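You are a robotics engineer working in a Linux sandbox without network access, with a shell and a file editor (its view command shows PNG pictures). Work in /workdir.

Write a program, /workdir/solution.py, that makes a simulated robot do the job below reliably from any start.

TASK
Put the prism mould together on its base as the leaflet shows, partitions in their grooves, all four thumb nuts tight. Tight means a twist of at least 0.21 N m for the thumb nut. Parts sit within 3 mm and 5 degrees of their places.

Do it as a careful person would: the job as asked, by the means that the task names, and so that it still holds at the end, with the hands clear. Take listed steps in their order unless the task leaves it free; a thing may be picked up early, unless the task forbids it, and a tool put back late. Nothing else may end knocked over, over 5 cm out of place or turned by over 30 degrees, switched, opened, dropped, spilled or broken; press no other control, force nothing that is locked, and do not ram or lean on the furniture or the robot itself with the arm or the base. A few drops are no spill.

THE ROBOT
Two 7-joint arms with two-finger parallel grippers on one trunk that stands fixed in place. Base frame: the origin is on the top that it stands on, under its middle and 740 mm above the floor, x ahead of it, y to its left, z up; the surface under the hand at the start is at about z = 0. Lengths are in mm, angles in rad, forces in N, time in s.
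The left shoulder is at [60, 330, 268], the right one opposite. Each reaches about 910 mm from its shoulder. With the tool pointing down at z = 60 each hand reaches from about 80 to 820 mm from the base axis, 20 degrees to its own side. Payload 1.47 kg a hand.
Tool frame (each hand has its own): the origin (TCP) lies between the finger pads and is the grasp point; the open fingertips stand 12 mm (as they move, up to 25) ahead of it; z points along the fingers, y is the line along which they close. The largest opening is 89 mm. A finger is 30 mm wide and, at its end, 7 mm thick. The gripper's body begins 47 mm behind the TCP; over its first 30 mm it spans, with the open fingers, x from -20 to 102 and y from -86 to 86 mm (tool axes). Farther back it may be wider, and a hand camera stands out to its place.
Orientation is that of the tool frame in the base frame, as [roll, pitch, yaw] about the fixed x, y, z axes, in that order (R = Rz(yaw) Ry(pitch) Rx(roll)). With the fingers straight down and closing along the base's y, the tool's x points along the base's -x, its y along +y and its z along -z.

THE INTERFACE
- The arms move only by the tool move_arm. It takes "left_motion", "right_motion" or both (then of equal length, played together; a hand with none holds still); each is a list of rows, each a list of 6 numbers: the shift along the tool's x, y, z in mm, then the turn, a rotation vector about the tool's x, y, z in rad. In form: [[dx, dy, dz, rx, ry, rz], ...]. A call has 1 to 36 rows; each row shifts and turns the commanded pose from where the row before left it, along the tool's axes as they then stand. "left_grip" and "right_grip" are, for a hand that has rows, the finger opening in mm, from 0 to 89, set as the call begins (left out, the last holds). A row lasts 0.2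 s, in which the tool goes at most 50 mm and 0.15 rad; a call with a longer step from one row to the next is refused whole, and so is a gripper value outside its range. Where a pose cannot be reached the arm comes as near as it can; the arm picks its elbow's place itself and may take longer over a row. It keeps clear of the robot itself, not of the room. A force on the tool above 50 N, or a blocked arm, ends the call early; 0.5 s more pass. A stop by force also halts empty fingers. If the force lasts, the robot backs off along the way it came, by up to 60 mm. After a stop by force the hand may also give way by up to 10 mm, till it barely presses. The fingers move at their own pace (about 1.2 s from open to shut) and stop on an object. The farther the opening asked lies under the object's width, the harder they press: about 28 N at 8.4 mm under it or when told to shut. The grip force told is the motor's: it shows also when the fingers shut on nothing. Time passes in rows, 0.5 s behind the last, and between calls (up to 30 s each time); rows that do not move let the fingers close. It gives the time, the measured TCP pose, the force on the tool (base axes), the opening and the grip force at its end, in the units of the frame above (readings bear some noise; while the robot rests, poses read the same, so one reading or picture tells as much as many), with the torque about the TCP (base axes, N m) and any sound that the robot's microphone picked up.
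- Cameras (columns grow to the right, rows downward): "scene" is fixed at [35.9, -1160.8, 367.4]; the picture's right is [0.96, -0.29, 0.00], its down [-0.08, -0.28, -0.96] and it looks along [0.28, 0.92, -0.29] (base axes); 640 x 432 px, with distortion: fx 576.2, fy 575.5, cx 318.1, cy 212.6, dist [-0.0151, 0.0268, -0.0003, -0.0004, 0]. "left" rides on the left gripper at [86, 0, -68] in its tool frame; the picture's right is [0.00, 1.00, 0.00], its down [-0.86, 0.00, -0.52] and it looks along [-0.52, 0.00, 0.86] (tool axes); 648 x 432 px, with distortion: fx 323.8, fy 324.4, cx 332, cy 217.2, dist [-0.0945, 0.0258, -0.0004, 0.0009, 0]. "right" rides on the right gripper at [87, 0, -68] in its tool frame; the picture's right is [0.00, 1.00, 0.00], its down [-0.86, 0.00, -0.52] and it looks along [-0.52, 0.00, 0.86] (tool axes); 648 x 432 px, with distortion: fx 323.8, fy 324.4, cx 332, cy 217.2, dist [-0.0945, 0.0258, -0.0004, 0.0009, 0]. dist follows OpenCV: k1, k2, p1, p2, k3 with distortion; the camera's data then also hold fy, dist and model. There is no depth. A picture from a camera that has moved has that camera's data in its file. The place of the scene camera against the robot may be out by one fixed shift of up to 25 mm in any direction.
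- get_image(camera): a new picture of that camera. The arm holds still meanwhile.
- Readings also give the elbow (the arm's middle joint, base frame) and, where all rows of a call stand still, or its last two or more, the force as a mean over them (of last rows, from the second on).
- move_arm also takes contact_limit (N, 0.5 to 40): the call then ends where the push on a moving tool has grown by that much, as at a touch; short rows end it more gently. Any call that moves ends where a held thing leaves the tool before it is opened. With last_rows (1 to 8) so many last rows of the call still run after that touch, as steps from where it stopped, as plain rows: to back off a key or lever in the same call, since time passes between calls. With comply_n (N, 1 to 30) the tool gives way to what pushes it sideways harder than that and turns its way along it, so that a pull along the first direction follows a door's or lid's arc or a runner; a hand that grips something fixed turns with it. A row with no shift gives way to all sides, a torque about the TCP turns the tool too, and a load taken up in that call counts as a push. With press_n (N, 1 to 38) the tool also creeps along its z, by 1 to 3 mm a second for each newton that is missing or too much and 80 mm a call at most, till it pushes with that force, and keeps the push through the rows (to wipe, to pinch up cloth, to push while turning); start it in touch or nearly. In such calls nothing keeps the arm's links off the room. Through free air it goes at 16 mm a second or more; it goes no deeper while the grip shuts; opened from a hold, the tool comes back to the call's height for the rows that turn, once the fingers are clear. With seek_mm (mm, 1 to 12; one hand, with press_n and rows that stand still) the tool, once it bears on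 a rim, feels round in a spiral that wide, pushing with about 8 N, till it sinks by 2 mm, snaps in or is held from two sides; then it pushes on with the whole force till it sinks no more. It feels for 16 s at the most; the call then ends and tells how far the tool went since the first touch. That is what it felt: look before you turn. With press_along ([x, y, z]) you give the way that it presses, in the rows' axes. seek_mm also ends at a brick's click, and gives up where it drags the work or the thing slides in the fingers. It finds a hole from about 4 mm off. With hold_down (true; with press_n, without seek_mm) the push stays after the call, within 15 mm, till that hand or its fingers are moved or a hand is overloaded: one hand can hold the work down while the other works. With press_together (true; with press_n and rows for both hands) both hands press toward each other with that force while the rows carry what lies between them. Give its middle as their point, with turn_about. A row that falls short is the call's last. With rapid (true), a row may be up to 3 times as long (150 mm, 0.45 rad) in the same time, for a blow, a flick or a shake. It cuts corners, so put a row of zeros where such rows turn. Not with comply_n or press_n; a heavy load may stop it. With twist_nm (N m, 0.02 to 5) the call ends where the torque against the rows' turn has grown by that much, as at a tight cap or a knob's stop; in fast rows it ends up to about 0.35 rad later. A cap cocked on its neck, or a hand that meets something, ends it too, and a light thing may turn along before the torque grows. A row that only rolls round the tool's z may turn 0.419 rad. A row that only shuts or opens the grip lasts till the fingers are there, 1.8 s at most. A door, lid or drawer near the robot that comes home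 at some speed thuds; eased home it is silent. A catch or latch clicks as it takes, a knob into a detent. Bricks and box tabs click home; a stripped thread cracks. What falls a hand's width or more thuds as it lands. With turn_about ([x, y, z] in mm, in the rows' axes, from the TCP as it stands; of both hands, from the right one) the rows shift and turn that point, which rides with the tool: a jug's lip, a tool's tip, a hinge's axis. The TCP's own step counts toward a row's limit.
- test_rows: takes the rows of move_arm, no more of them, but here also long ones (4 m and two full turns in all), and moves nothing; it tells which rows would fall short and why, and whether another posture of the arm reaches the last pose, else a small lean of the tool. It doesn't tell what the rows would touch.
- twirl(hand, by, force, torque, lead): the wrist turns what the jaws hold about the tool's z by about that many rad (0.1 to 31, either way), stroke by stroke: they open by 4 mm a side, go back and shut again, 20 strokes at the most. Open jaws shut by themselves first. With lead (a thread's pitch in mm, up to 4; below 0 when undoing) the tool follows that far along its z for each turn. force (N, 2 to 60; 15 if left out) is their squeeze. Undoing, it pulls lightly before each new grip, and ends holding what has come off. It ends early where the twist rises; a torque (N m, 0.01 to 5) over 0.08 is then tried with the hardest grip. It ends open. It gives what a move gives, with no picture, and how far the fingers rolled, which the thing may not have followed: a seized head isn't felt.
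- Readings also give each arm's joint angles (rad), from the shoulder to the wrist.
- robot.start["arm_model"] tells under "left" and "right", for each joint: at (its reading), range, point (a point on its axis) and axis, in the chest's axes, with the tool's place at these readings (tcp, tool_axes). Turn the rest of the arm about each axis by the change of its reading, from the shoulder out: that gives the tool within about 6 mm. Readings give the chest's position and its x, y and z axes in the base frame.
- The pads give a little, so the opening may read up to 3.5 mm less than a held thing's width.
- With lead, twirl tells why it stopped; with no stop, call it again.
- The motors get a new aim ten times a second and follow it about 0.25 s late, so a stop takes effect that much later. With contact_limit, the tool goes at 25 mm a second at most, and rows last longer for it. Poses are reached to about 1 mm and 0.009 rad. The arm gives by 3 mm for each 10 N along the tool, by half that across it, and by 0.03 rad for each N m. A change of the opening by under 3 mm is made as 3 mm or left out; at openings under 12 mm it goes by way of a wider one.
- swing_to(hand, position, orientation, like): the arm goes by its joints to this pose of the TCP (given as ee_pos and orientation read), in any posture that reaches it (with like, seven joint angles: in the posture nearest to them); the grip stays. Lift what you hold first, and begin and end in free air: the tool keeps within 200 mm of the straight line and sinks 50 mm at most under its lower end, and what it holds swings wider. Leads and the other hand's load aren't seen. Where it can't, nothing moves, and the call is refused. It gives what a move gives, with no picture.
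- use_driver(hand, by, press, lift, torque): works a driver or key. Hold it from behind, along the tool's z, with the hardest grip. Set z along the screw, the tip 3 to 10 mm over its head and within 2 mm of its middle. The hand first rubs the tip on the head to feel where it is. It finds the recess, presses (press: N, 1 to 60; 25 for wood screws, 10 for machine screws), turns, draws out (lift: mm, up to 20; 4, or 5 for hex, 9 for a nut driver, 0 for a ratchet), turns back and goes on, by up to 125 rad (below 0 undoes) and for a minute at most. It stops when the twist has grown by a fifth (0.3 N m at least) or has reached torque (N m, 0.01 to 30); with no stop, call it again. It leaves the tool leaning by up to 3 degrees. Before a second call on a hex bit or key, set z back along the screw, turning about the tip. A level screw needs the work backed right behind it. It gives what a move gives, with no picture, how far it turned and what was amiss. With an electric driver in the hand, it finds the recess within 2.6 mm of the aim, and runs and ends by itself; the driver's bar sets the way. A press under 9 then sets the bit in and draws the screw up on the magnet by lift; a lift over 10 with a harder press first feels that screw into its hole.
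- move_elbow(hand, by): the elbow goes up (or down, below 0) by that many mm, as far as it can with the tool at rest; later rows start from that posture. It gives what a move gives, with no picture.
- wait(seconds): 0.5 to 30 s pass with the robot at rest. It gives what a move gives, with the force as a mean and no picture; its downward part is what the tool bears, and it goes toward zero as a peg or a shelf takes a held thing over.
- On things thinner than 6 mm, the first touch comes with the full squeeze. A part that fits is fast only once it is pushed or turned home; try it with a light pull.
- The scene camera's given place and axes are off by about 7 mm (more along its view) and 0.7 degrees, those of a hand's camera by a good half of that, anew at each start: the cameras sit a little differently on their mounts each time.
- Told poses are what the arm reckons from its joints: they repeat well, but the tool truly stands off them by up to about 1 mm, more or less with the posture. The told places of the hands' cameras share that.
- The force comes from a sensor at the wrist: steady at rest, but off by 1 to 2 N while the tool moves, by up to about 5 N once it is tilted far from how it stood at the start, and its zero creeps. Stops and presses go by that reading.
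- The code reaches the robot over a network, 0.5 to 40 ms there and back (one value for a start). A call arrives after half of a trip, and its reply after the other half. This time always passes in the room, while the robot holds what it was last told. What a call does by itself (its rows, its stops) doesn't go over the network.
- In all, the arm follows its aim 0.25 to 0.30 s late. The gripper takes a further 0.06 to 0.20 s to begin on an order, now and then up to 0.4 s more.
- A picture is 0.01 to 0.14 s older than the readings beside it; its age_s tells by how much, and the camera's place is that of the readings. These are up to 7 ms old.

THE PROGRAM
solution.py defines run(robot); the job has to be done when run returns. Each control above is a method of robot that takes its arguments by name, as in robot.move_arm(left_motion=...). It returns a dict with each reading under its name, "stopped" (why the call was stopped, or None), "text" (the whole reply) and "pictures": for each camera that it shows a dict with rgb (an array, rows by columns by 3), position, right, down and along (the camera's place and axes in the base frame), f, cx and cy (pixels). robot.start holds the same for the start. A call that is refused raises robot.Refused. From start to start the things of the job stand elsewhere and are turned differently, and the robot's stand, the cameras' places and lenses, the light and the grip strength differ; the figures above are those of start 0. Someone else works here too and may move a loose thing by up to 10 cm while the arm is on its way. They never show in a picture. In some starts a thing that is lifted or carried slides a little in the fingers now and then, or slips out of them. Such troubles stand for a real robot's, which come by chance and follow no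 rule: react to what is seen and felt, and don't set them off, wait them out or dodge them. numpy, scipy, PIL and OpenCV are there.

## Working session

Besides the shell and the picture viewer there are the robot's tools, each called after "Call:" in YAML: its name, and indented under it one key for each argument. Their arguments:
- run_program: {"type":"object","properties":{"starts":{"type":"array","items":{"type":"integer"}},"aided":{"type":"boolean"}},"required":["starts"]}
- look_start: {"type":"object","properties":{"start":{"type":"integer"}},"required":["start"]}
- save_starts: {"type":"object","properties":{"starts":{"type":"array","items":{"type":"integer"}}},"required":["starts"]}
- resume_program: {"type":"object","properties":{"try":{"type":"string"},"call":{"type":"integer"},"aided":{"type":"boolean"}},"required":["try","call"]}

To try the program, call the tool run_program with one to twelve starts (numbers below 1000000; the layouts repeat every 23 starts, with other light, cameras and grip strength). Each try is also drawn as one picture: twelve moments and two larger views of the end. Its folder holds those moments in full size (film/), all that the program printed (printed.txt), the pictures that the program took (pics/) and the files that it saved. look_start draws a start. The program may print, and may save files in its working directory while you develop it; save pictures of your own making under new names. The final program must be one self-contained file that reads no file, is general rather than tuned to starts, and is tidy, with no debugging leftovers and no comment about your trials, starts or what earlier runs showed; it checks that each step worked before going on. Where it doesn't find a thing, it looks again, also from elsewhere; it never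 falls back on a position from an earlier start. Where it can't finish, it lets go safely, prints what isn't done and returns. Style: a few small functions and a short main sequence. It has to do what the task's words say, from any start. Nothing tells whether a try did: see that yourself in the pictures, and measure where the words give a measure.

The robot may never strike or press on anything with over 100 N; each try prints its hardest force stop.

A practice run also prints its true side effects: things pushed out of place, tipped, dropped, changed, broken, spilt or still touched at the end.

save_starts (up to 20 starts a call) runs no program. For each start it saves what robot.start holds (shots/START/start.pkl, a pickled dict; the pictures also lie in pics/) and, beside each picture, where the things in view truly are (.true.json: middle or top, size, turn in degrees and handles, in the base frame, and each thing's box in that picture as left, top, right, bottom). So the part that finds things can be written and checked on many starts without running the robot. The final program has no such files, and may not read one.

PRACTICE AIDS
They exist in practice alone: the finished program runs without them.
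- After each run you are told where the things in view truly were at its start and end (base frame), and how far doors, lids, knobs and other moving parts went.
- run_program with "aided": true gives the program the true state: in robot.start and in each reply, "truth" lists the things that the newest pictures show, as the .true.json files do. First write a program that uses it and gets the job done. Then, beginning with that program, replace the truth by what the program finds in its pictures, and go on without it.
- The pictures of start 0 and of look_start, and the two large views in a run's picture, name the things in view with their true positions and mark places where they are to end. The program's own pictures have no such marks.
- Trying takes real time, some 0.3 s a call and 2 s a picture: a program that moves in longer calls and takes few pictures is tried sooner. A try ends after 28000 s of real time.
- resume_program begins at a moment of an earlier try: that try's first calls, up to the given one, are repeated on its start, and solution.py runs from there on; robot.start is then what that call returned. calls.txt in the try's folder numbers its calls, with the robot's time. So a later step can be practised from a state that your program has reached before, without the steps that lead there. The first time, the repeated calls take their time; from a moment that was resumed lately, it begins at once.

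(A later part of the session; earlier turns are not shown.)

Call:
run_program:
  starts: [1000,1001,1002,1003,1004,1005,1006,1007,1008,1009,1010,1011]

```text
start 1000: the program ran to its end; ended at 1385 s after 939 calls; force stops 0; side effects: none; picture: runs/048_start1000/film.png
truly, at the start (base frame, mm): grooved end plate middle [163.0, -89.0, 20.0], turned -93.0 degrees; grooved end plate middle [218.0, -71.0, 20.0], turned 88.0 degrees; mould partition middle [336.0, -42.0, 20.0], turned -98.0 degrees; mould partition middle [431.0, -89.0, 20.0], turned -86.0 degrees; mould partition middle [358.0, -137.0, 20.0], turned -85.0 degrees; mould partition middle [365.0, -212.0, 20.0], turned -93.0 degrees; filling hopper middle [339.0, -681.0, 13.0], turned -92.0 degrees; spacer sleeve middle [468.0, -597.0, 13.0], turned -120.0 degrees; spacer sleeve middle [555.0, -608.0, 13.0], turned -103.0 degrees; spacer sleeve middle [604.0, -666.0, 13.0], turned -94.0 degrees; spacer sleeve middle [492.0, -677.0, 13.0], turned -107.0 degrees; thumb nut middle [64.0, -435.0, 8.0], turned -89.0 degrees; thumb nut middle [144.0, -612.0, 8.0], turned -123.0 degrees; thumb nut middle [163.0, -671.0, 8.0], turned -72.0 degrees; thumb nut middle [169.0, -758.0, 8.0], turned -72.0 degrees; leaflet middle [565.0, -330.0, 133.0], turned -91.0 degrees
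truly, at the end (base frame, mm): grooved end plate middle [223.0, -370.0, 35.0], turned -90.0 degrees; grooved end plate middle [395.0, -370.0, 35.0], turned 90.0 degrees; mould partition middle [309.0, -345.0, 35.0], turned -90.0 degrees; mould partition middle [310.0, -295.0, 35.0], turned -90.0 degrees; mould partition middle [309.0, -445.0, 35.0], turned -90.0 degrees; mould partition middle [309.0, -395.0, 35.0], turned 90.0 degrees; filling hopper middle [309.0, -370.0, 68.0], turned -90.0 degrees; spacer sleeve middle [224.0, -274.0, 74.0], turned -68.0 degrees; spacer sleeve middle [396.0, -466.0, 74.0], turned -40.0 degrees; spacer sleeve middle [223.0, -466.0, 74.0], turned -104.0 degrees; thumb nut middle [396.0, -274.0, 95.0], turned -37.0 degrees; thumb nut middle [224.0, -274.0, 95.0], turned -39.0 degrees; thumb nut middle [224.0, -466.0, 95.0], turned -48.0 degrees; thumb nut middle [396.0, -466.0, 95.0], turned -14.0 degrees; tie bolt middle [360.0, 293.0, 98.0], turned -90.0 degrees; tie bolt middle [420.0, 293.0, 98.0], turned -90.0 degrees
Setback: the fingers missed the sleeve.
The mould is together and its four thumb nuts are tight.

start 1001: the program ran to its end; ended at 1377 s after 914 calls; force stops 0; side effects: none; picture: runs/048_start1001/film.png
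truly, at the start (base frame, mm): grooved end plate middle [101.0, -111.0, 20.0], turned -83.0 degrees; grooved end plate middle [190.0, -74.0, 20.0], turned 86.0 degrees; mould partition middle [470.0, -16.0, 20.0], turned -71.0 degrees; mould partition middle [413.0, -90.0, 20.0], turned -82.0 degrees; mould partition middle [357.0, -136.0, 20.0], turned -87.0 degrees; mould partition middle [334.0, -192.0, 20.0], turned -83.0 degrees; filling hopper middle [322.0, -642.0, 13.0], turned -91.0 degrees; spacer sleeve middle [479.0, -613.0, 13.0], turned -81.0 degrees; spacer sleeve middle [558.0, -620.0, 13.0], turned -107.0 degrees; spacer sleeve middle [503.0, -686.0, 13.0], turned -81.0 degrees; spacer sleeve middle [457.0, -655.0, 13.0], turned -103.0 degrees; thumb nut middle [167.0, -556.0, 8.0], turned -76.0 degrees; thumb nut middle [76.0, -567.0, 8.0], turned -113.0 degrees; thumb nut middle [178.0, -653.0, 8.0], turned -102.0 degrees; thumb nut middle [107.0, -690.0, 8.0], turned -64.0 degrees; tie bolt middle [480.0, 293.0, 98.0], turned -90.0 degrees
truly, at the end (base frame, mm): grooved end plate middle [396.0, -371.0, 35.0], turned 90.0 degrees; grooved end plate middle [223.0, -370.0, 35.0], turned -90.0 degrees; mould partition middle [310.0, -296.0, 35.0], turned -90.0 degrees; mould partition middle [309.0, -346.0, 35.0], turned -90.0 degrees; mould partition middle [310.0, -396.0, 35.0], turned -90.0 degrees; mould partition middle [309.0, -445.0, 35.0], turned -90.0 degrees; filling hopper middle [310.0, -371.0, 68.0], turned -90.0 degrees; spacer sleeve middle [224.0, -467.0, 74.0], turned -83.0 degrees; spacer sleeve middle [396.0, -275.0, 74.0], turned -137.0 degrees; spacer sleeve middle [396.0, -467.0, 74.0], turned -45.0 degrees; spacer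 sleeve middle [223.0, -274.0, 74.0], turned -43.0 degrees; thumb nut middle [224.0, -274.0, 95.0], turned 6.0 degrees; thumb nut middle [396.0, -274.0, 95.0], turned -26.0 degrees; thumb nut middle [224.0, -466.0, 95.0], turned -78.0 degrees; thumb nut middle [396.0, -466.0, 95.0], turned -8.0 degrees; tie bolt middle [360.0, 293.0, 98.0], turned -90.0 degrees
The mould is together and its four thumb nuts are tight.

start 1002: the program ran to its end; ended at 1582 s after 1009 calls; force stops 0; side effects: none; picture: runs/048_start1002/film.png
truly, at the start (base frame, mm): grooved end plate middle [725.0, 323.0, 20.0], turned 160.0 degrees; grooved end plate middle [774.0, 214.0, 20.0], turned -17.0 degrees; mould partition middle [868.0, -5.0, 20.0], turned 162.0 degrees; mould partition middle [810.0, 49.0, 20.0], turned -178.0 degrees; mould partition middle [681.0, 49.0, 20.0], turned -179.0 degrees; mould partition middle [713.0, 19.0, 20.0], turned -178.0 degrees; filling hopper middle [255.0, 61.0, 13.0], turned 179.0 degrees; spacer sleeve middle [291.0, -69.0, 13.0], turned -178.0 degrees; spacer sleeve middle [254.0, -130.0, 13.0], turned 175.0 degrees; spacer sleeve middle [249.0, -172.0, 13.0], turned -149.0 degrees; spacer sleeve middle [248.0, -77.0, 13.0], turned 180.0 degrees; thumb nut middle [486.0, 242.0, 8.0], turned -174.0 degrees; thumb nut middle [400.0, 323.0, 8.0], turned 163.0 degrees; thumb nut middle [308.0, 196.0, 8.0], turned -154.0 degrees; thumb nut middle [188.0, 285.0, 8.0], turned 150.0 degrees; leaflet middle [553.0, -170.0, 133.0], turned -177.0 degrees
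truly, at the end (base frame, mm): grooved end plate middle [530.0, 176.0, 35.0], turned 180.0 degrees; grooved end plate middle [530.0, 3.0, 35.0], turned 0.0 degrees; mould partition middle [605.0, 90.0, 35.0], turned 180.0 degrees; mould partition middle [555.0, 90.0, 35.0], turned 180.0 degrees; mould partition middle [455.0, 89.0, 35.0], turned 180.0 degrees; mould partition middle [505.0, 89.0, 35.0], turned 180.0 degrees; filling hopper middle [531.0, 89.0, 68.0], turned 180.0 degrees; spacer sleeve middle [627.0, 175.0, 74.0], turned -148.0 degrees; spacer sleeve middle [434.0, 4.0, 74.0], turned 144.0 degrees; spacer sleeve middle [625.0, 4.0, 74.0], turned -95.0 degrees; spacer sleeve middle [435.0, 176.0, 74.0], turned -121.0 degrees; thumb nut middle [626.0, 176.0, 95.0], turned -180.0 degrees; thumb nut middle [434.0, 176.0, 95.0], turned 128.0 degrees; thumb nut middle [434.0, 4.0, 95.0], turned -173.0 degrees; thumb nut middle [626.0, 4.0, 95.0], turned 17.0 degrees; long basalt piece middle [244.0, -600.0, 26.0], turned 0.0 degrees
The mould is together and its four thumb nuts are tight.

start 1003: the program ran to its end; ended at 1355 s after 885 calls; force stops 0; side effects: none; picture: runs/048_start1003/film.png
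truly, at the start (base frame, mm): grooved end plate middle [165.0, -13.0, 20.0], turned -69.0 degrees; grooved end plate middle [249.0, 6.0, 20.0], turned 93.0 degrees; mould partition middle [407.0, 103.0, 20.0], turned -73.0 degrees; mould partition middle [378.0, 36.0, 20.0], turned -84.0 degrees; mould partition middle [384.0, -10.0, 20.0], turned -85.0 degrees; mould partition middle [368.0, -88.0, 20.0], turned -90.0 degrees; filling hopper middle [320.0, -531.0, 13.0], turned -92.0 degrees; spacer sleeve middle [461.0, -499.0, 13.0], turned -70.0 degrees; spacer sleeve middle [467.0, -567.0, 13.0], turned -97.0 degrees; spacer sleeve middle [511.0, -592.0, 13.0], turned -69.0 degrees; spacer sleeve middle [535.0, -498.0, 13.0], turned -110.0 degrees; thumb nut middle [108.0, -415.0, 8.0], turned -58.0 degrees; thumb nut middle [150.0, -498.0, 8.0], turned -80.0 degrees; thumb nut middle [80.0, -519.0, 8.0], turned -95.0 degrees; thumb nut middle [89.0, -615.0, 8.0], turned -102.0 degrees; leaflet middle [568.0, -253.0, 133.0], turned -91.0 degrees
truly, at the end (base frame, mm): grooved end plate middle [224.0, -270.0, 35.0], turned -90.0 degrees; grooved end plate middle [396.0, -271.0, 35.0], turned 90.0 degrees; mould partition middle [310.0, -196.0, 35.0], turned -90.0 degrees; mould partition middle [309.0, -246.0, 35.0], turned -90.0 degrees; mould partition middle [309.0, -295.0, 35.0], turned -90.0 degrees; mould partition middle [309.0, -346.0, 35.0], turned -90.0 degrees; filling hopper middle [311.0, -270.0, 68.0], turned -90.0 degrees; spacer sleeve middle [224.0, -174.0, 74.0], turned -9.0 degrees; spacer sleeve middle [223.0, -366.0, 74.0], turned -97.0 degrees; thumb nut middle [224.0, -174.0, 95.0], turned 4.0 degrees; thumb nut middle [224.0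, -366.0, 95.0], turned -12.0 degrees; tie bolt middle [360.0, 393.0, 98.0], turned -90.0 degrees; tie bolt middle [420.0, 393.0, 98.0], turned -90.0 degrees; tie bolt middle [480.0, 393.0, 98.0], turned -90.0 degrees; porous disc middle [430.0, 458.0, 25.0], turned -90.0 degrees
The mould is together and its four thumb nuts are tight.

start 1004: the program ran to its end; ended at 1557 s after 1028 calls; force stops 0; side effects: none; picture: runs/048_start1004/film.png
truly, at the start (base frame, mm): grooved end plate middle [228.0, -63.0, 20.0], turned 76.0 degrees; mould partition middle [412.0, -23.0, 20.0], turned -86.0 degrees; mould partition middle [408.0, -79.0, 20.0], turned -92.0 degrees; mould partition middle [384.0, -147.0, 20.0], turned -86.0 degrees; mould partition middle [310.0, -201.0, 20.0], turned -98.0 degrees; filling hopper middle [332.0, -626.0, 13.0], turned -94.0 degrees; spacer sleeve middle [471.0, -590.0, 13.0], turned -96.0 degrees; spacer sleeve middle [510.0, -659.0, 13.0], turned -80.0 degrees; spacer sleeve middle [561.0, -638.0, 13.0], turned -87.0 degrees; spacer sleeve middle [515.0, -597.0, 13.0], turned -62.0 degrees; thumb nut middle [168.0, -474.0, 8.0], turned -102.0 degrees; thumb nut middle [90.0, -545.0, 8.0], turned -74.0 degrees; thumb nut middle [159.0, -630.0, 8.0], turned -77.0 degrees; thumb nut middle [117.0, -715.0, 8.0], turned -99.0 degrees; leaflet middle [579.0, -350.0, 133.0], turned -90.0 degrees; tie bolt middle [420.0, 293.0, 98.0], turned -90.0 degrees
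truly, at the end (base frame, mm): grooved end plate middle [224.0, -370.0, 35.0], turned -90.0 degrees; grooved end plate middle [396.0, -370.0, 35.0], turned 90.0 degrees; mould partition middle [310.0, -345.0, 35.0], turned -90.0 degrees; mould partition middle [310.0, -295.0, 35.0], turned -90.0 degrees; mould partition middle [310.0, -395.0, 35.0], turned -90.0 degrees; mould partition middle [309.0, -445.0, 35.0], turned -90.0 degrees; filling hopper middle [310.0, -370.0, 68.0], turned -90.0 degrees; spacer sleeve middle [224.0, -275.0, 74.0], turned -6.0 degrees; spacer sleeve middle [224.0, -466.0, 74.0], turned -52.0 degrees; spacer sleeve middle [396.0, -467.0, 74.0], turned -35.0 degrees; thumb nut middle [224.0, -274.0, 95.0], turned 41.0 degrees; thumb nut middle [224.0, -466.0, 95.0], turned -51.0 degrees; thumb nut middle [396.0, -466.0, 95.0], turned -44.0 degrees; tie bolt middle [420.0, 293.0, 98.0], turned -90.0 degrees
Setback: the end plate slipped out of the fingers.
Setback: the partition slipped out of the fingers.
The mould is together and its four thumb nuts are tight.

start 1005: the program ran to its end; ended at 1353 s after 932 calls; force stops 0; side effects: none; picture: runs/048_start1005/film.png
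truly, at the start (base frame, mm): grooved end plate middle [144.0, -153.0, 20.0], turned -86.0 degrees; grooved end plate middle [218.0, -87.0, 20.0], turned 108.0 degrees; mould partition middle [388.0, 4.0, 20.0], turned -84.0 degrees; mould partition middle [376.0, -79.0, 20.0], turned -102.0 degrees; mould partition middle [374.0, -143.0, 20.0], turned -88.0 degrees; mould partition middle [330.0, -218.0, 20.0], turned -93.0 degrees; filling hopper middle [333.0, -680.0, 13.0], turned -86.0 degrees; spacer sleeve middle [382.0, -540.0, 13.0], turned -102.0 degrees; spacer sleeve middle [507.0, -666.0, 13.0], turned -125.0 degrees; spacer sleeve middle [482.0, -738.0, 13.0], turned -77.0 degrees; spacer sleeve middle [468.0, -658.0, 13.0], turned -104.0 degrees; thumb nut middle [155.0, -452.0, 8.0], turned -118.0 degrees; thumb nut middle [84.0, -550.0, 8.0], turned -116.0 degrees; thumb nut middle [177.0, -595.0, 8.0], turned -102.0 degrees; thumb nut middle [71.0, -657.0, 8.0], turned -56.0 degrees; tie bolt middle [480.0, 293.0, 98.0], turned -90.0 degrees
truly, at the end (base frame, mm): grooved end plate middle [224.0, -370.0, 35.0], turned -90.0 degrees; grooved end plate middle [396.0, -369.0, 35.0], turned 90.0 degrees; mould partition middle [310.0, -295.0, 35.0], turned -90.0 degrees; mould partition middle [310.0, -345.0, 35.0], turned -90.0 degrees; mould partition middle [310.0, -394.0, 35.0], turned -90.0 degrees; mould partition middle [309.0, -445.0, 35.0], turned 90.0 degrees; filling hopper middle [310.0, -369.0, 68.0], turned -90.0 degrees; spacer sleeve middle [224.0, -274.0, 74.0], turned -73.0 degrees; spacer sleeve middle [396.0, -465.0, 74.0], turned -147.0 degrees; spacer sleeve middle [395.0, -274.0, 74.0], turned -14.0 degrees; spacer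 sleeve middle [224.0, -467.0, 74.0], turned -45.0 degrees; thumb nut middle [396.0, -274.0, 95.0], turned -54.0 degrees; thumb nut middle [224.0, -466.0, 95.0], turned -91.0 degrees; thumb nut middle [224.0, -274.0, 95.0], turned -17.0 degrees; thumb nut middle [396.0, -466.0, 95.0], turned 0.0 degrees; tie bolt middle [360.0, 293.0, 98.0], turned -90.0 degrees
Setback: the partition slipped out of the fingers.
The mould is together and its four thumb nuts are tight.

start 1006: the program ran to its end; ended at 1343 s after 915 calls; force stops 0; side effects: none; picture: runs/048_start1006/film.png
truly, at the start (base frame, mm): grooved end plate middle [164.0, -134.0, 20.0], turned -86.0 degrees; grooved end plate middle [217.0, -107.0, 20.0], turned 92.0 degrees; mould partition middle [431.0, -6.0, 20.0], turned -113.0 degrees; mould partition middle [428.0, -85.0, 20.0], turned -80.0 degrees; mould partition middle [349.0, -139.0, 20.0], turned -90.0 degrees; mould partition middle [354.0, -202.0, 20.0], turned -88.0 degrees; filling hopper middle [325.0, -640.0, 13.0], turned -98.0 degrees; spacer sleeve middle [465.0, -621.0, 13.0], turned -85.0 degrees; spacer sleeve middle [565.0, -594.0, 13.0], turned -86.0 degrees; spacer sleeve middle [525.0, -702.0, 13.0], turned -82.0 degrees; spacer sleeve middle [521.0, -644.0, 13.0], turned -107.0 degrees; thumb nut middle [84.0, -419.0, 8.0], turned -113.0 degrees; thumb nut middle [178.0, -576.0, 8.0], turned -98.0 degrees; thumb nut middle [62.0, -628.0, 8.0], turned -102.0 degrees; thumb nut middle [178.0, -767.0, 8.0], turned -124.0 degrees; tie bolt middle [480.0, 293.0, 98.0], turned -90.0 degrees
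truly, at the end (base frame, mm): grooved end plate middle [224.0, -370.0, 35.0], turned -90.0 degrees; grooved end plate middle [397.0, -370.0, 35.0], turned 90.0 degrees; mould partition middle [310.0, -295.0, 35.0], turned -90.0 degrees; mould partition middle [309.0, -345.0, 35.0], turned -90.0 degrees; mould partition middle [310.0, -445.0, 35.0], turned -90.0 degrees; mould partition middle [310.0, -395.0, 35.0], turned -90.0 degrees; filling hopper middle [310.0, -371.0, 68.0], turned -90.0 degrees; spacer sleeve middle [224.0, -274.0, 74.0], turned -25.0 degrees; spacer sleeve middle [396.0, -273.0, 74.0], turned 64.0 degrees; spacer sleeve middle [396.0, -466.0, 74.0], turned -51.0 degrees; spacer sleeve middle [223.0, -466.0, 74.0], turned -106.0 degrees; thumb nut middle [396.0, -274.0, 95.0], turned -58.0 degrees; thumb nut middle [224.0, -274.0, 95.0], turned -16.0 degrees; thumb nut middle [224.0, -466.0, 95.0], turned -47.0 degrees; thumb nut middle [396.0, -466.0, 95.0], turned -69.0 degrees; tie bolt middle [360.0, 293.0, 98.0], turned -90.0 degrees
The mould is together and its four thumb nuts are tight.

start 1007: the program ran to its end; ended at 1517 s after 999 calls; force stops 0; side effects: none; picture: runs/048_start1007/film.png
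truly, at the start (base frame, mm): grooved end plate middle [160.0, -112.0, 20.0], turned 92.0 degrees; mould partition middle [327.0, 1.0, 20.0], turned -74.0 degrees; mould partition middle [375.0, -60.0, 20.0], turned -94.0 degrees; mould partition middle [367.0, -142.0, 20.0], turned -89.0 degrees; mould partition middle [272.0, -182.0, 20.0], turned -88.0 degrees; filling hopper middle [319.0, -633.0, 13.0], turned -92.0 degrees; spacer sleeve middle [445.0, -618.0, 13.0], turned -87.0 degrees; spacer sleeve middle [517.0, -649.0, 13.0], turned -75.0 degrees; spacer sleeve middle [491.0, -729.0, 13.0], turned -63.0 degrees; spacer sleeve middle [467.0, -685.0, 13.0], turned -93.0 degrees; thumb nut middle [116.0, -548.0, 8.0], turned -91.0 degrees; thumb nut middle [175.0, -568.0, 8.0], turned -85.0 degrees; thumb nut middle [106.0, -605.0, 8.0], turned -109.0 degrees; thumb nut middle [220.0, -776.0, 8.0], turned -86.0 degrees; tie bolt middle [420.0, 293.0, 98.0], turned -90.0 degrees; tie bolt middle [360.0, 293.0, 98.0], turned -90.0 degrees
truly, at the end (base frame, mm): grooved end plate middle [395.0, -371.0, 35.0], turned 90.0 degrees; grooved end plate middle [223.0, -370.0, 35.0], turned -90.0 degrees; mould partition middle [310.0, -296.0, 35.0], turned -90.0 degrees; mould partition middle [309.0, -346.0, 35.0], turned -90.0 degrees; mould partition middle [310.0, -395.0, 35.0], turned -90.0 degrees; mould partition middle [308.0, -446.0, 35.0], turned -90.0 degrees; filling hopper middle [309.0, -371.0, 68.0], turned -90.0 degrees; spacer sleeve middle [395.0, -274.0, 74.0], turned -96.0 degrees; spacer sleeve middle [223.0, -466.0, 74.0], turned -99.0 degrees; spacer sleeve middle [395.0, -467.0, 74.0], turned -34.0 degrees; spacer sleeve middle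 [223.0, -274.0, 74.0], turned -89.0 degrees; thumb nut middle [224.0, -466.0, 95.0], turned -64.0 degrees; thumb nut middle [224.0, -274.0, 95.0], turned -3.0 degrees; thumb nut middle [396.0, -466.0, 95.0], turned -50.0 degrees; thumb nut middle [396.0, -274.0, 95.0], turned 0.0 degrees; tie bolt middle [360.0, 293.0, 98.0], turned -90.0 degrees
Setback: the sleeve is not where it was.
The mould is together and its four thumb nuts are tight.

start 1008: the program ran to its end; ended at 1473 s after 987 calls; force stops 0; side effects: none; picture: runs/048_start1008/film.png
truly, at the start (base frame, mm): grooved end plate middle [97.0, -158.0, 20.0], turned -63.0 degrees; grooved end plate middle [191.0, -132.0, 20.0], turned 92.0 degrees; mould partition middle [343.0, -32.0, 20.0], turned -99.0 degrees; mould partition middle [429.0, -91.0, 20.0], turned -81.0 degrees; mould partition middle [365.0, -227.0, 20.0], turned -87.0 degrees; mould partition middle [305.0, -168.0, 20.0], turned -88.0 degrees; filling hopper middle [328.0, -645.0, 13.0], turned -86.0 degrees; spacer sleeve middle [460.0, -604.0, 13.0], turned -93.0 degrees; spacer sleeve middle [466.0, -650.0, 13.0], turned -95.0 degrees; spacer sleeve middle [547.0, -653.0, 13.0], turned -116.0 degrees; spacer sleeve middle [498.0, -611.0, 13.0], turned -93.0 degrees; thumb nut middle [147.0, -456.0, 8.0], turned -87.0 degrees; thumb nut middle [145.0, -563.0, 8.0], turned -82.0 degrees; thumb nut middle [76.0, -579.0, 8.0], turned -55.0 degrees; thumb nut middle [175.0, -693.0, 8.0], turned -113.0 degrees; tie bolt middle [480.0, 293.0, 98.0], turned -90.0 degrees
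truly, at the end (base frame, mm): grooved end plate middle [396.0, -371.0, 35.0], turned 90.0 degrees; grooved end plate middle [223.0, -370.0, 35.0], turned -90.0 degrees; mould partition middle [310.0, -346.0, 35.0], turned -90.0 degrees; mould partition middle [309.0, -395.0, 35.0], turned -90.0 degrees; mould partition middle [311.0, -295.0, 35.0], turned -90.0 degrees; mould partition middle [309.0, -445.0, 35.0], turned -90.0 degrees; filling hopper middle [310.0, -371.0, 68.0], turned -90.0 degrees; spacer sleeve middle [223.0, -274.0, 74.0], turned 10.0 degrees; spacer sleeve middle [224.0, -467.0, 74.0], turned -94.0 degrees; spacer sleeve middle [396.0, -274.0, 74.0], turned -52.0 degrees; spacer sleeve middle [396.0, -467.0, 74.0], turned -37.0 degrees; thumb nut middle [396.0, -274.0, 95.0], turned 0.0 degrees; thumb nut middle [224.0, -274.0, 95.0], turned -12.0 degrees; thumb nut middle [224.0, -466.0, 95.0], turned -27.0 degrees; thumb nut middle [396.0, -466.0, 95.0], turned -56.0 degrees; tie bolt middle [360.0, 293.0, 98.0], turned -90.0 degrees
Setback: the sleeve is not where it was.
The mould is together and its four thumb nuts are tight.

start 1009: the program ran to its end; ended at 1335 s after 894 calls; force stops 0; side effects: none; picture: runs/048_start1009/film.png
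truly, at the start (base frame, mm): grooved end plate middle [156.0, -107.0, 20.0], turned -79.0 degrees; grooved end plate middle [241.0, -88.0, 20.0], turned 96.0 degrees; mould partition middle [394.0, 11.0, 20.0], turned -128.0 degrees; mould partition middle [407.0, -82.0, 20.0], turned -100.0 degrees; mould partition middle [379.0, -219.0, 20.0], turned -90.0 degrees; mould partition middle [364.0, -159.0, 20.0], turned -73.0 degrees; filling hopper middle [321.0, -648.0, 13.0], turned -95.0 degrees; spacer sleeve middle [472.0, -614.0, 13.0], turned -80.0 degrees; spacer sleeve middle [530.0, -641.0, 13.0], turned -100.0 degrees; spacer sleeve middle [492.0, -721.0, 13.0], turned -65.0 degrees; spacer sleeve middle [476.0, -657.0, 13.0], turned -82.0 degrees; thumb nut middle [86.0, -451.0, 8.0], turned -84.0 degrees; thumb nut middle [138.0, -540.0, 8.0], turned -111.0 degrees; thumb nut middle [71.0, -636.0, 8.0], turned -56.0 degrees; thumb nut middle [177.0, -629.0, 8.0], turned -66.0 degrees; tie bolt middle [480.0, 293.0, 98.0], turned -90.0 degrees
truly, at the end (base frame, mm): grooved end plate middle [224.0, -370.0, 35.0], turned -90.0 degrees; grooved end plate middle [396.0, -370.0, 35.0], turned 90.0 degrees; mould partition middle [309.0, -295.0, 35.0], turned -90.0 degrees; mould partition middle [309.0, -345.0, 35.0], turned -90.0 degrees; mould partition middle [309.0, -395.0, 35.0], turned 90.0 degrees; mould partition middle [310.0, -445.0, 35.0], turned -90.0 degrees; filling hopper middle [311.0, -371.0, 68.0], turned -90.0 degrees; spacer sleeve middle [396.0, -275.0, 74.0], turned -99.0 degrees; spacer sleeve middle [396.0, -466.0, 74.0], turned -36.0 degrees; spacer sleeve middle [224.0, -466.0, 74.0], turned -83.0 degrees; thumb nut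 middle [396.0, -274.0, 95.0], turned 4.0 degrees; thumb nut middle [224.0, -274.0, 95.0], turned -22.0 degrees; thumb nut middle [396.0, -466.0, 95.0], turned 1.0 degrees; thumb nut middle [224.0, -466.0, 95.0], turned -42.0 degrees; tie bolt middle [360.0, 293.0, 98.0], turned -90.0 degrees; tie bolt middle [420.0, 293.0, 98.0], turned -90.0 degrees
The mould is together and its four thumb nuts are tight.

start 1010: the program ran to its end; ended at 1302 s after 901 calls; force stops 0; side effects: none; picture: runs/048_start1010/film.png
truly, at the start (base frame, mm): grooved end plate middle [149.0, -88.0, 20.0], turned -105.0 degrees; grooved end plate middle [240.0, -109.0, 20.0], turned 87.0 degrees; mould partition middle [483.0, -27.0, 20.0], turned -97.0 degrees; mould partition middle [433.0, -100.0, 20.0], turned -89.0 degrees; mould partition middle [355.0, -144.0, 20.0], turned -87.0 degrees; mould partition middle [377.0, -202.0, 20.0], turned -78.0 degrees; filling hopper middle [322.0, -648.0, 13.0], turned -92.0 degrees; spacer sleeve middle [473.0, -612.0, 13.0], turned -85.0 degrees; spacer sleeve middle [463.0, -667.0, 13.0], turned -84.0 degrees; spacer sleeve middle [507.0, -732.0, 13.0], turned -77.0 degrees; spacer sleeve middle [522.0, -600.0, 13.0], turned -92.0 degrees; thumb nut middle [178.0, -554.0, 8.0], turned -95.0 degrees; thumb nut middle [108.0, -567.0, 8.0], turned -88.0 degrees; thumb nut middle [104.0, -637.0, 8.0], turned -76.0 degrees; thumb nut middle [157.0, -714.0, 8.0], turned -70.0 degrees; leaflet middle [579.0, -350.0, 133.0], turned -90.0 degrees
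truly, at the end (base frame, mm): grooved end plate middle [396.0, -370.0, 35.0], turned 90.0 degrees; grooved end plate middle [224.0, -370.0, 35.0], turned -90.0 degrees; mould partition middle [310.0, -295.0, 35.0], turned -90.0 degrees; mould partition middle [309.0, -345.0, 35.0], turned -90.0 degrees; mould partition middle [310.0, -395.0, 35.0], turned -90.0 degrees; mould partition middle [310.0, -445.0, 35.0], turned -90.0 degrees; filling hopper middle [309.0, -370.0, 68.0], turned -90.0 degrees; spacer sleeve middle [223.0, -274.0, 74.0], turned -23.0 degrees; spacer sleeve middle [223.0, -466.0, 74.0], turned -88.0 degrees; spacer sleeve middle [395.0, -273.0, 74.0], turned -7.0 degrees; spacer sleeve middle [395.0, -466.0, 74.0], turned -45.0 degrees; thumb nut middle [224.0, -274.0, 95.0], turned -12.0 degrees; thumb nut middle [224.0, -466.0, 95.0], turned -63.0 degrees; thumb nut middle [396.0, -466.0, 95.0], turned -19.0 degrees; thumb nut middle [396.0, -274.0, 95.0], turned 13.0 degrees; tie bolt middle [360.0, 293.0, 98.0], turned -90.0 degrees
The mould is together and its four thumb nuts are tight.

start 1011: the program ran to its end; ended at 1355 s after 897 calls; force stops 0; side effects: none; picture: runs/048_start1011/film.png
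truly, at the start (base frame, mm): grooved end plate middle [253.0, -84.0, 20.0], turned 90.0 degrees; mould partition middle [366.0, -35.0, 20.0], turned -84.0 degrees; mould partition middle [399.0, -88.0, 20.0], turned -93.0 degrees; mould partition middle [378.0, -136.0, 20.0], turned -86.0 degrees; mould partition middle [380.0, -193.0, 20.0], turned -88.0 degrees; filling hopper middle [340.0, -633.0, 13.0], turned -89.0 degrees; spacer sleeve middle [443.0, -494.0, 13.0], turned -94.0 degrees; spacer sleeve middle [473.0, -603.0, 13.0], turned -76.0 degrees; spacer sleeve middle [473.0, -727.0, 13.0], turned -55.0 degrees; spacer sleeve middle [535.0, -626.0, 13.0], turned -84.0 degrees; thumb nut middle [153.0, -524.0, 8.0], turned -85.0 degrees; thumb nut middle [87.0, -531.0, 8.0], turned -92.0 degrees; thumb nut middle [188.0, -647.0, 8.0], turned -78.0 degrees; thumb nut middle [88.0, -628.0, 8.0], turned -124.0 degrees; tie bolt middle [480.0, 293.0, 98.0], turned -90.0 degrees; tie bolt middle [420.0, 293.0, 98.0], turned -90.0 degrees
truly, at the end (base frame, mm): grooved end plate middle [224.0, -370.0, 35.0], turned -90.0 degrees; grooved end plate middle [396.0, -370.0, 35.0], turned 90.0 degrees; mould partition middle [309.0, -295.0, 35.0], turned -90.0 degrees; mould partition middle [309.0, -345.0, 35.0], turned -90.0 degrees; mould partition middle [309.0, -395.0, 35.0], turned -90.0 degrees; mould partition middle [309.0, -445.0, 35.0], turned -90.0 degrees; filling hopper middle [309.0, -370.0, 68.0], turned -90.0 degrees; spacer sleeve middle [224.0, -274.0, 74.0], turned -30.0 degrees; spacer sleeve middle [224.0, -466.0, 74.0], turned -79.0 degrees; spacer sleeve middle [396.0, -275.0, 74.0], turned 4.0 degrees; spacer sleeve middle [396.0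, -466.0, 74.0], turned -54.0 degrees; thumb nut middle [224.0, -274.0, 95.0], turned 6.0 degrees; thumb nut middle [396.0, -466.0, 95.0], turned -35.0 degrees; thumb nut middle [224.0, -466.0, 95.0], turned -50.0 degrees; thumb nut middle [396.0, -274.0, 95.0], turned -39.0 degrees; tie bolt middle [360.0, 293.0, 98.0], turned -90.0 degrees
The mould is together and its four thumb nuts are tight.
```

```bash
cd /workdir && ls runs/048_start1003 runs/048_start1003/pics | tail -8 && python3 - <<'E'
import glob,cv2,numpy as np
ims=[]
for s in (1000,1003,1004,1009):
    f=sorted(glob.glob(f'/workdir/runs/048_start{s}/film/*.png'))[-1]; a=cv2.imread(f)
    g=sorted(glob.glob(f'/workdir/runs/048_start{s}/pics/*.png'))[-1]; b=cv2.imread(g)
    print(f,g,a.shape,b.shape)
    im=np.hstack([cv2.resize(a,(600,400)),cv2.resize(b,(600,400))]); cv2.putText(im,str(s),(5,22),0,.8,(0,255,0),2); ims.append(im)
cv2.imwrite('/workdir/v/a.png',np.vstack(ims))
E
```

```text
809_right.json
809_right.png
813_right.json
813_right.png
824_right.json
824_right.png
830_right.json
830_right.png
/workdir/runs/048_start1000/film/11_1385s.png /workdir/runs/048_start1000/pics/883_right.png (400, 640, 3) (432, 648, 3)
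/workdir/runs/048_start1003/film/11_1355s.png /workdir/runs/048_start1003/pics/830_right.png (400, 640, 3) (432, 648, 3)
/workdir/runs/048_start1004/film/11_1557s.png /workdir/runs/048_start1004/pics/978_right.png (400, 640, 3) (432, 648, 3)
/workdir/runs/048_start1009/film/11_1335s.png /workdir/runs/048_start1009/pics/840_right.png (400, 640, 3) (432, 648, 3)
```

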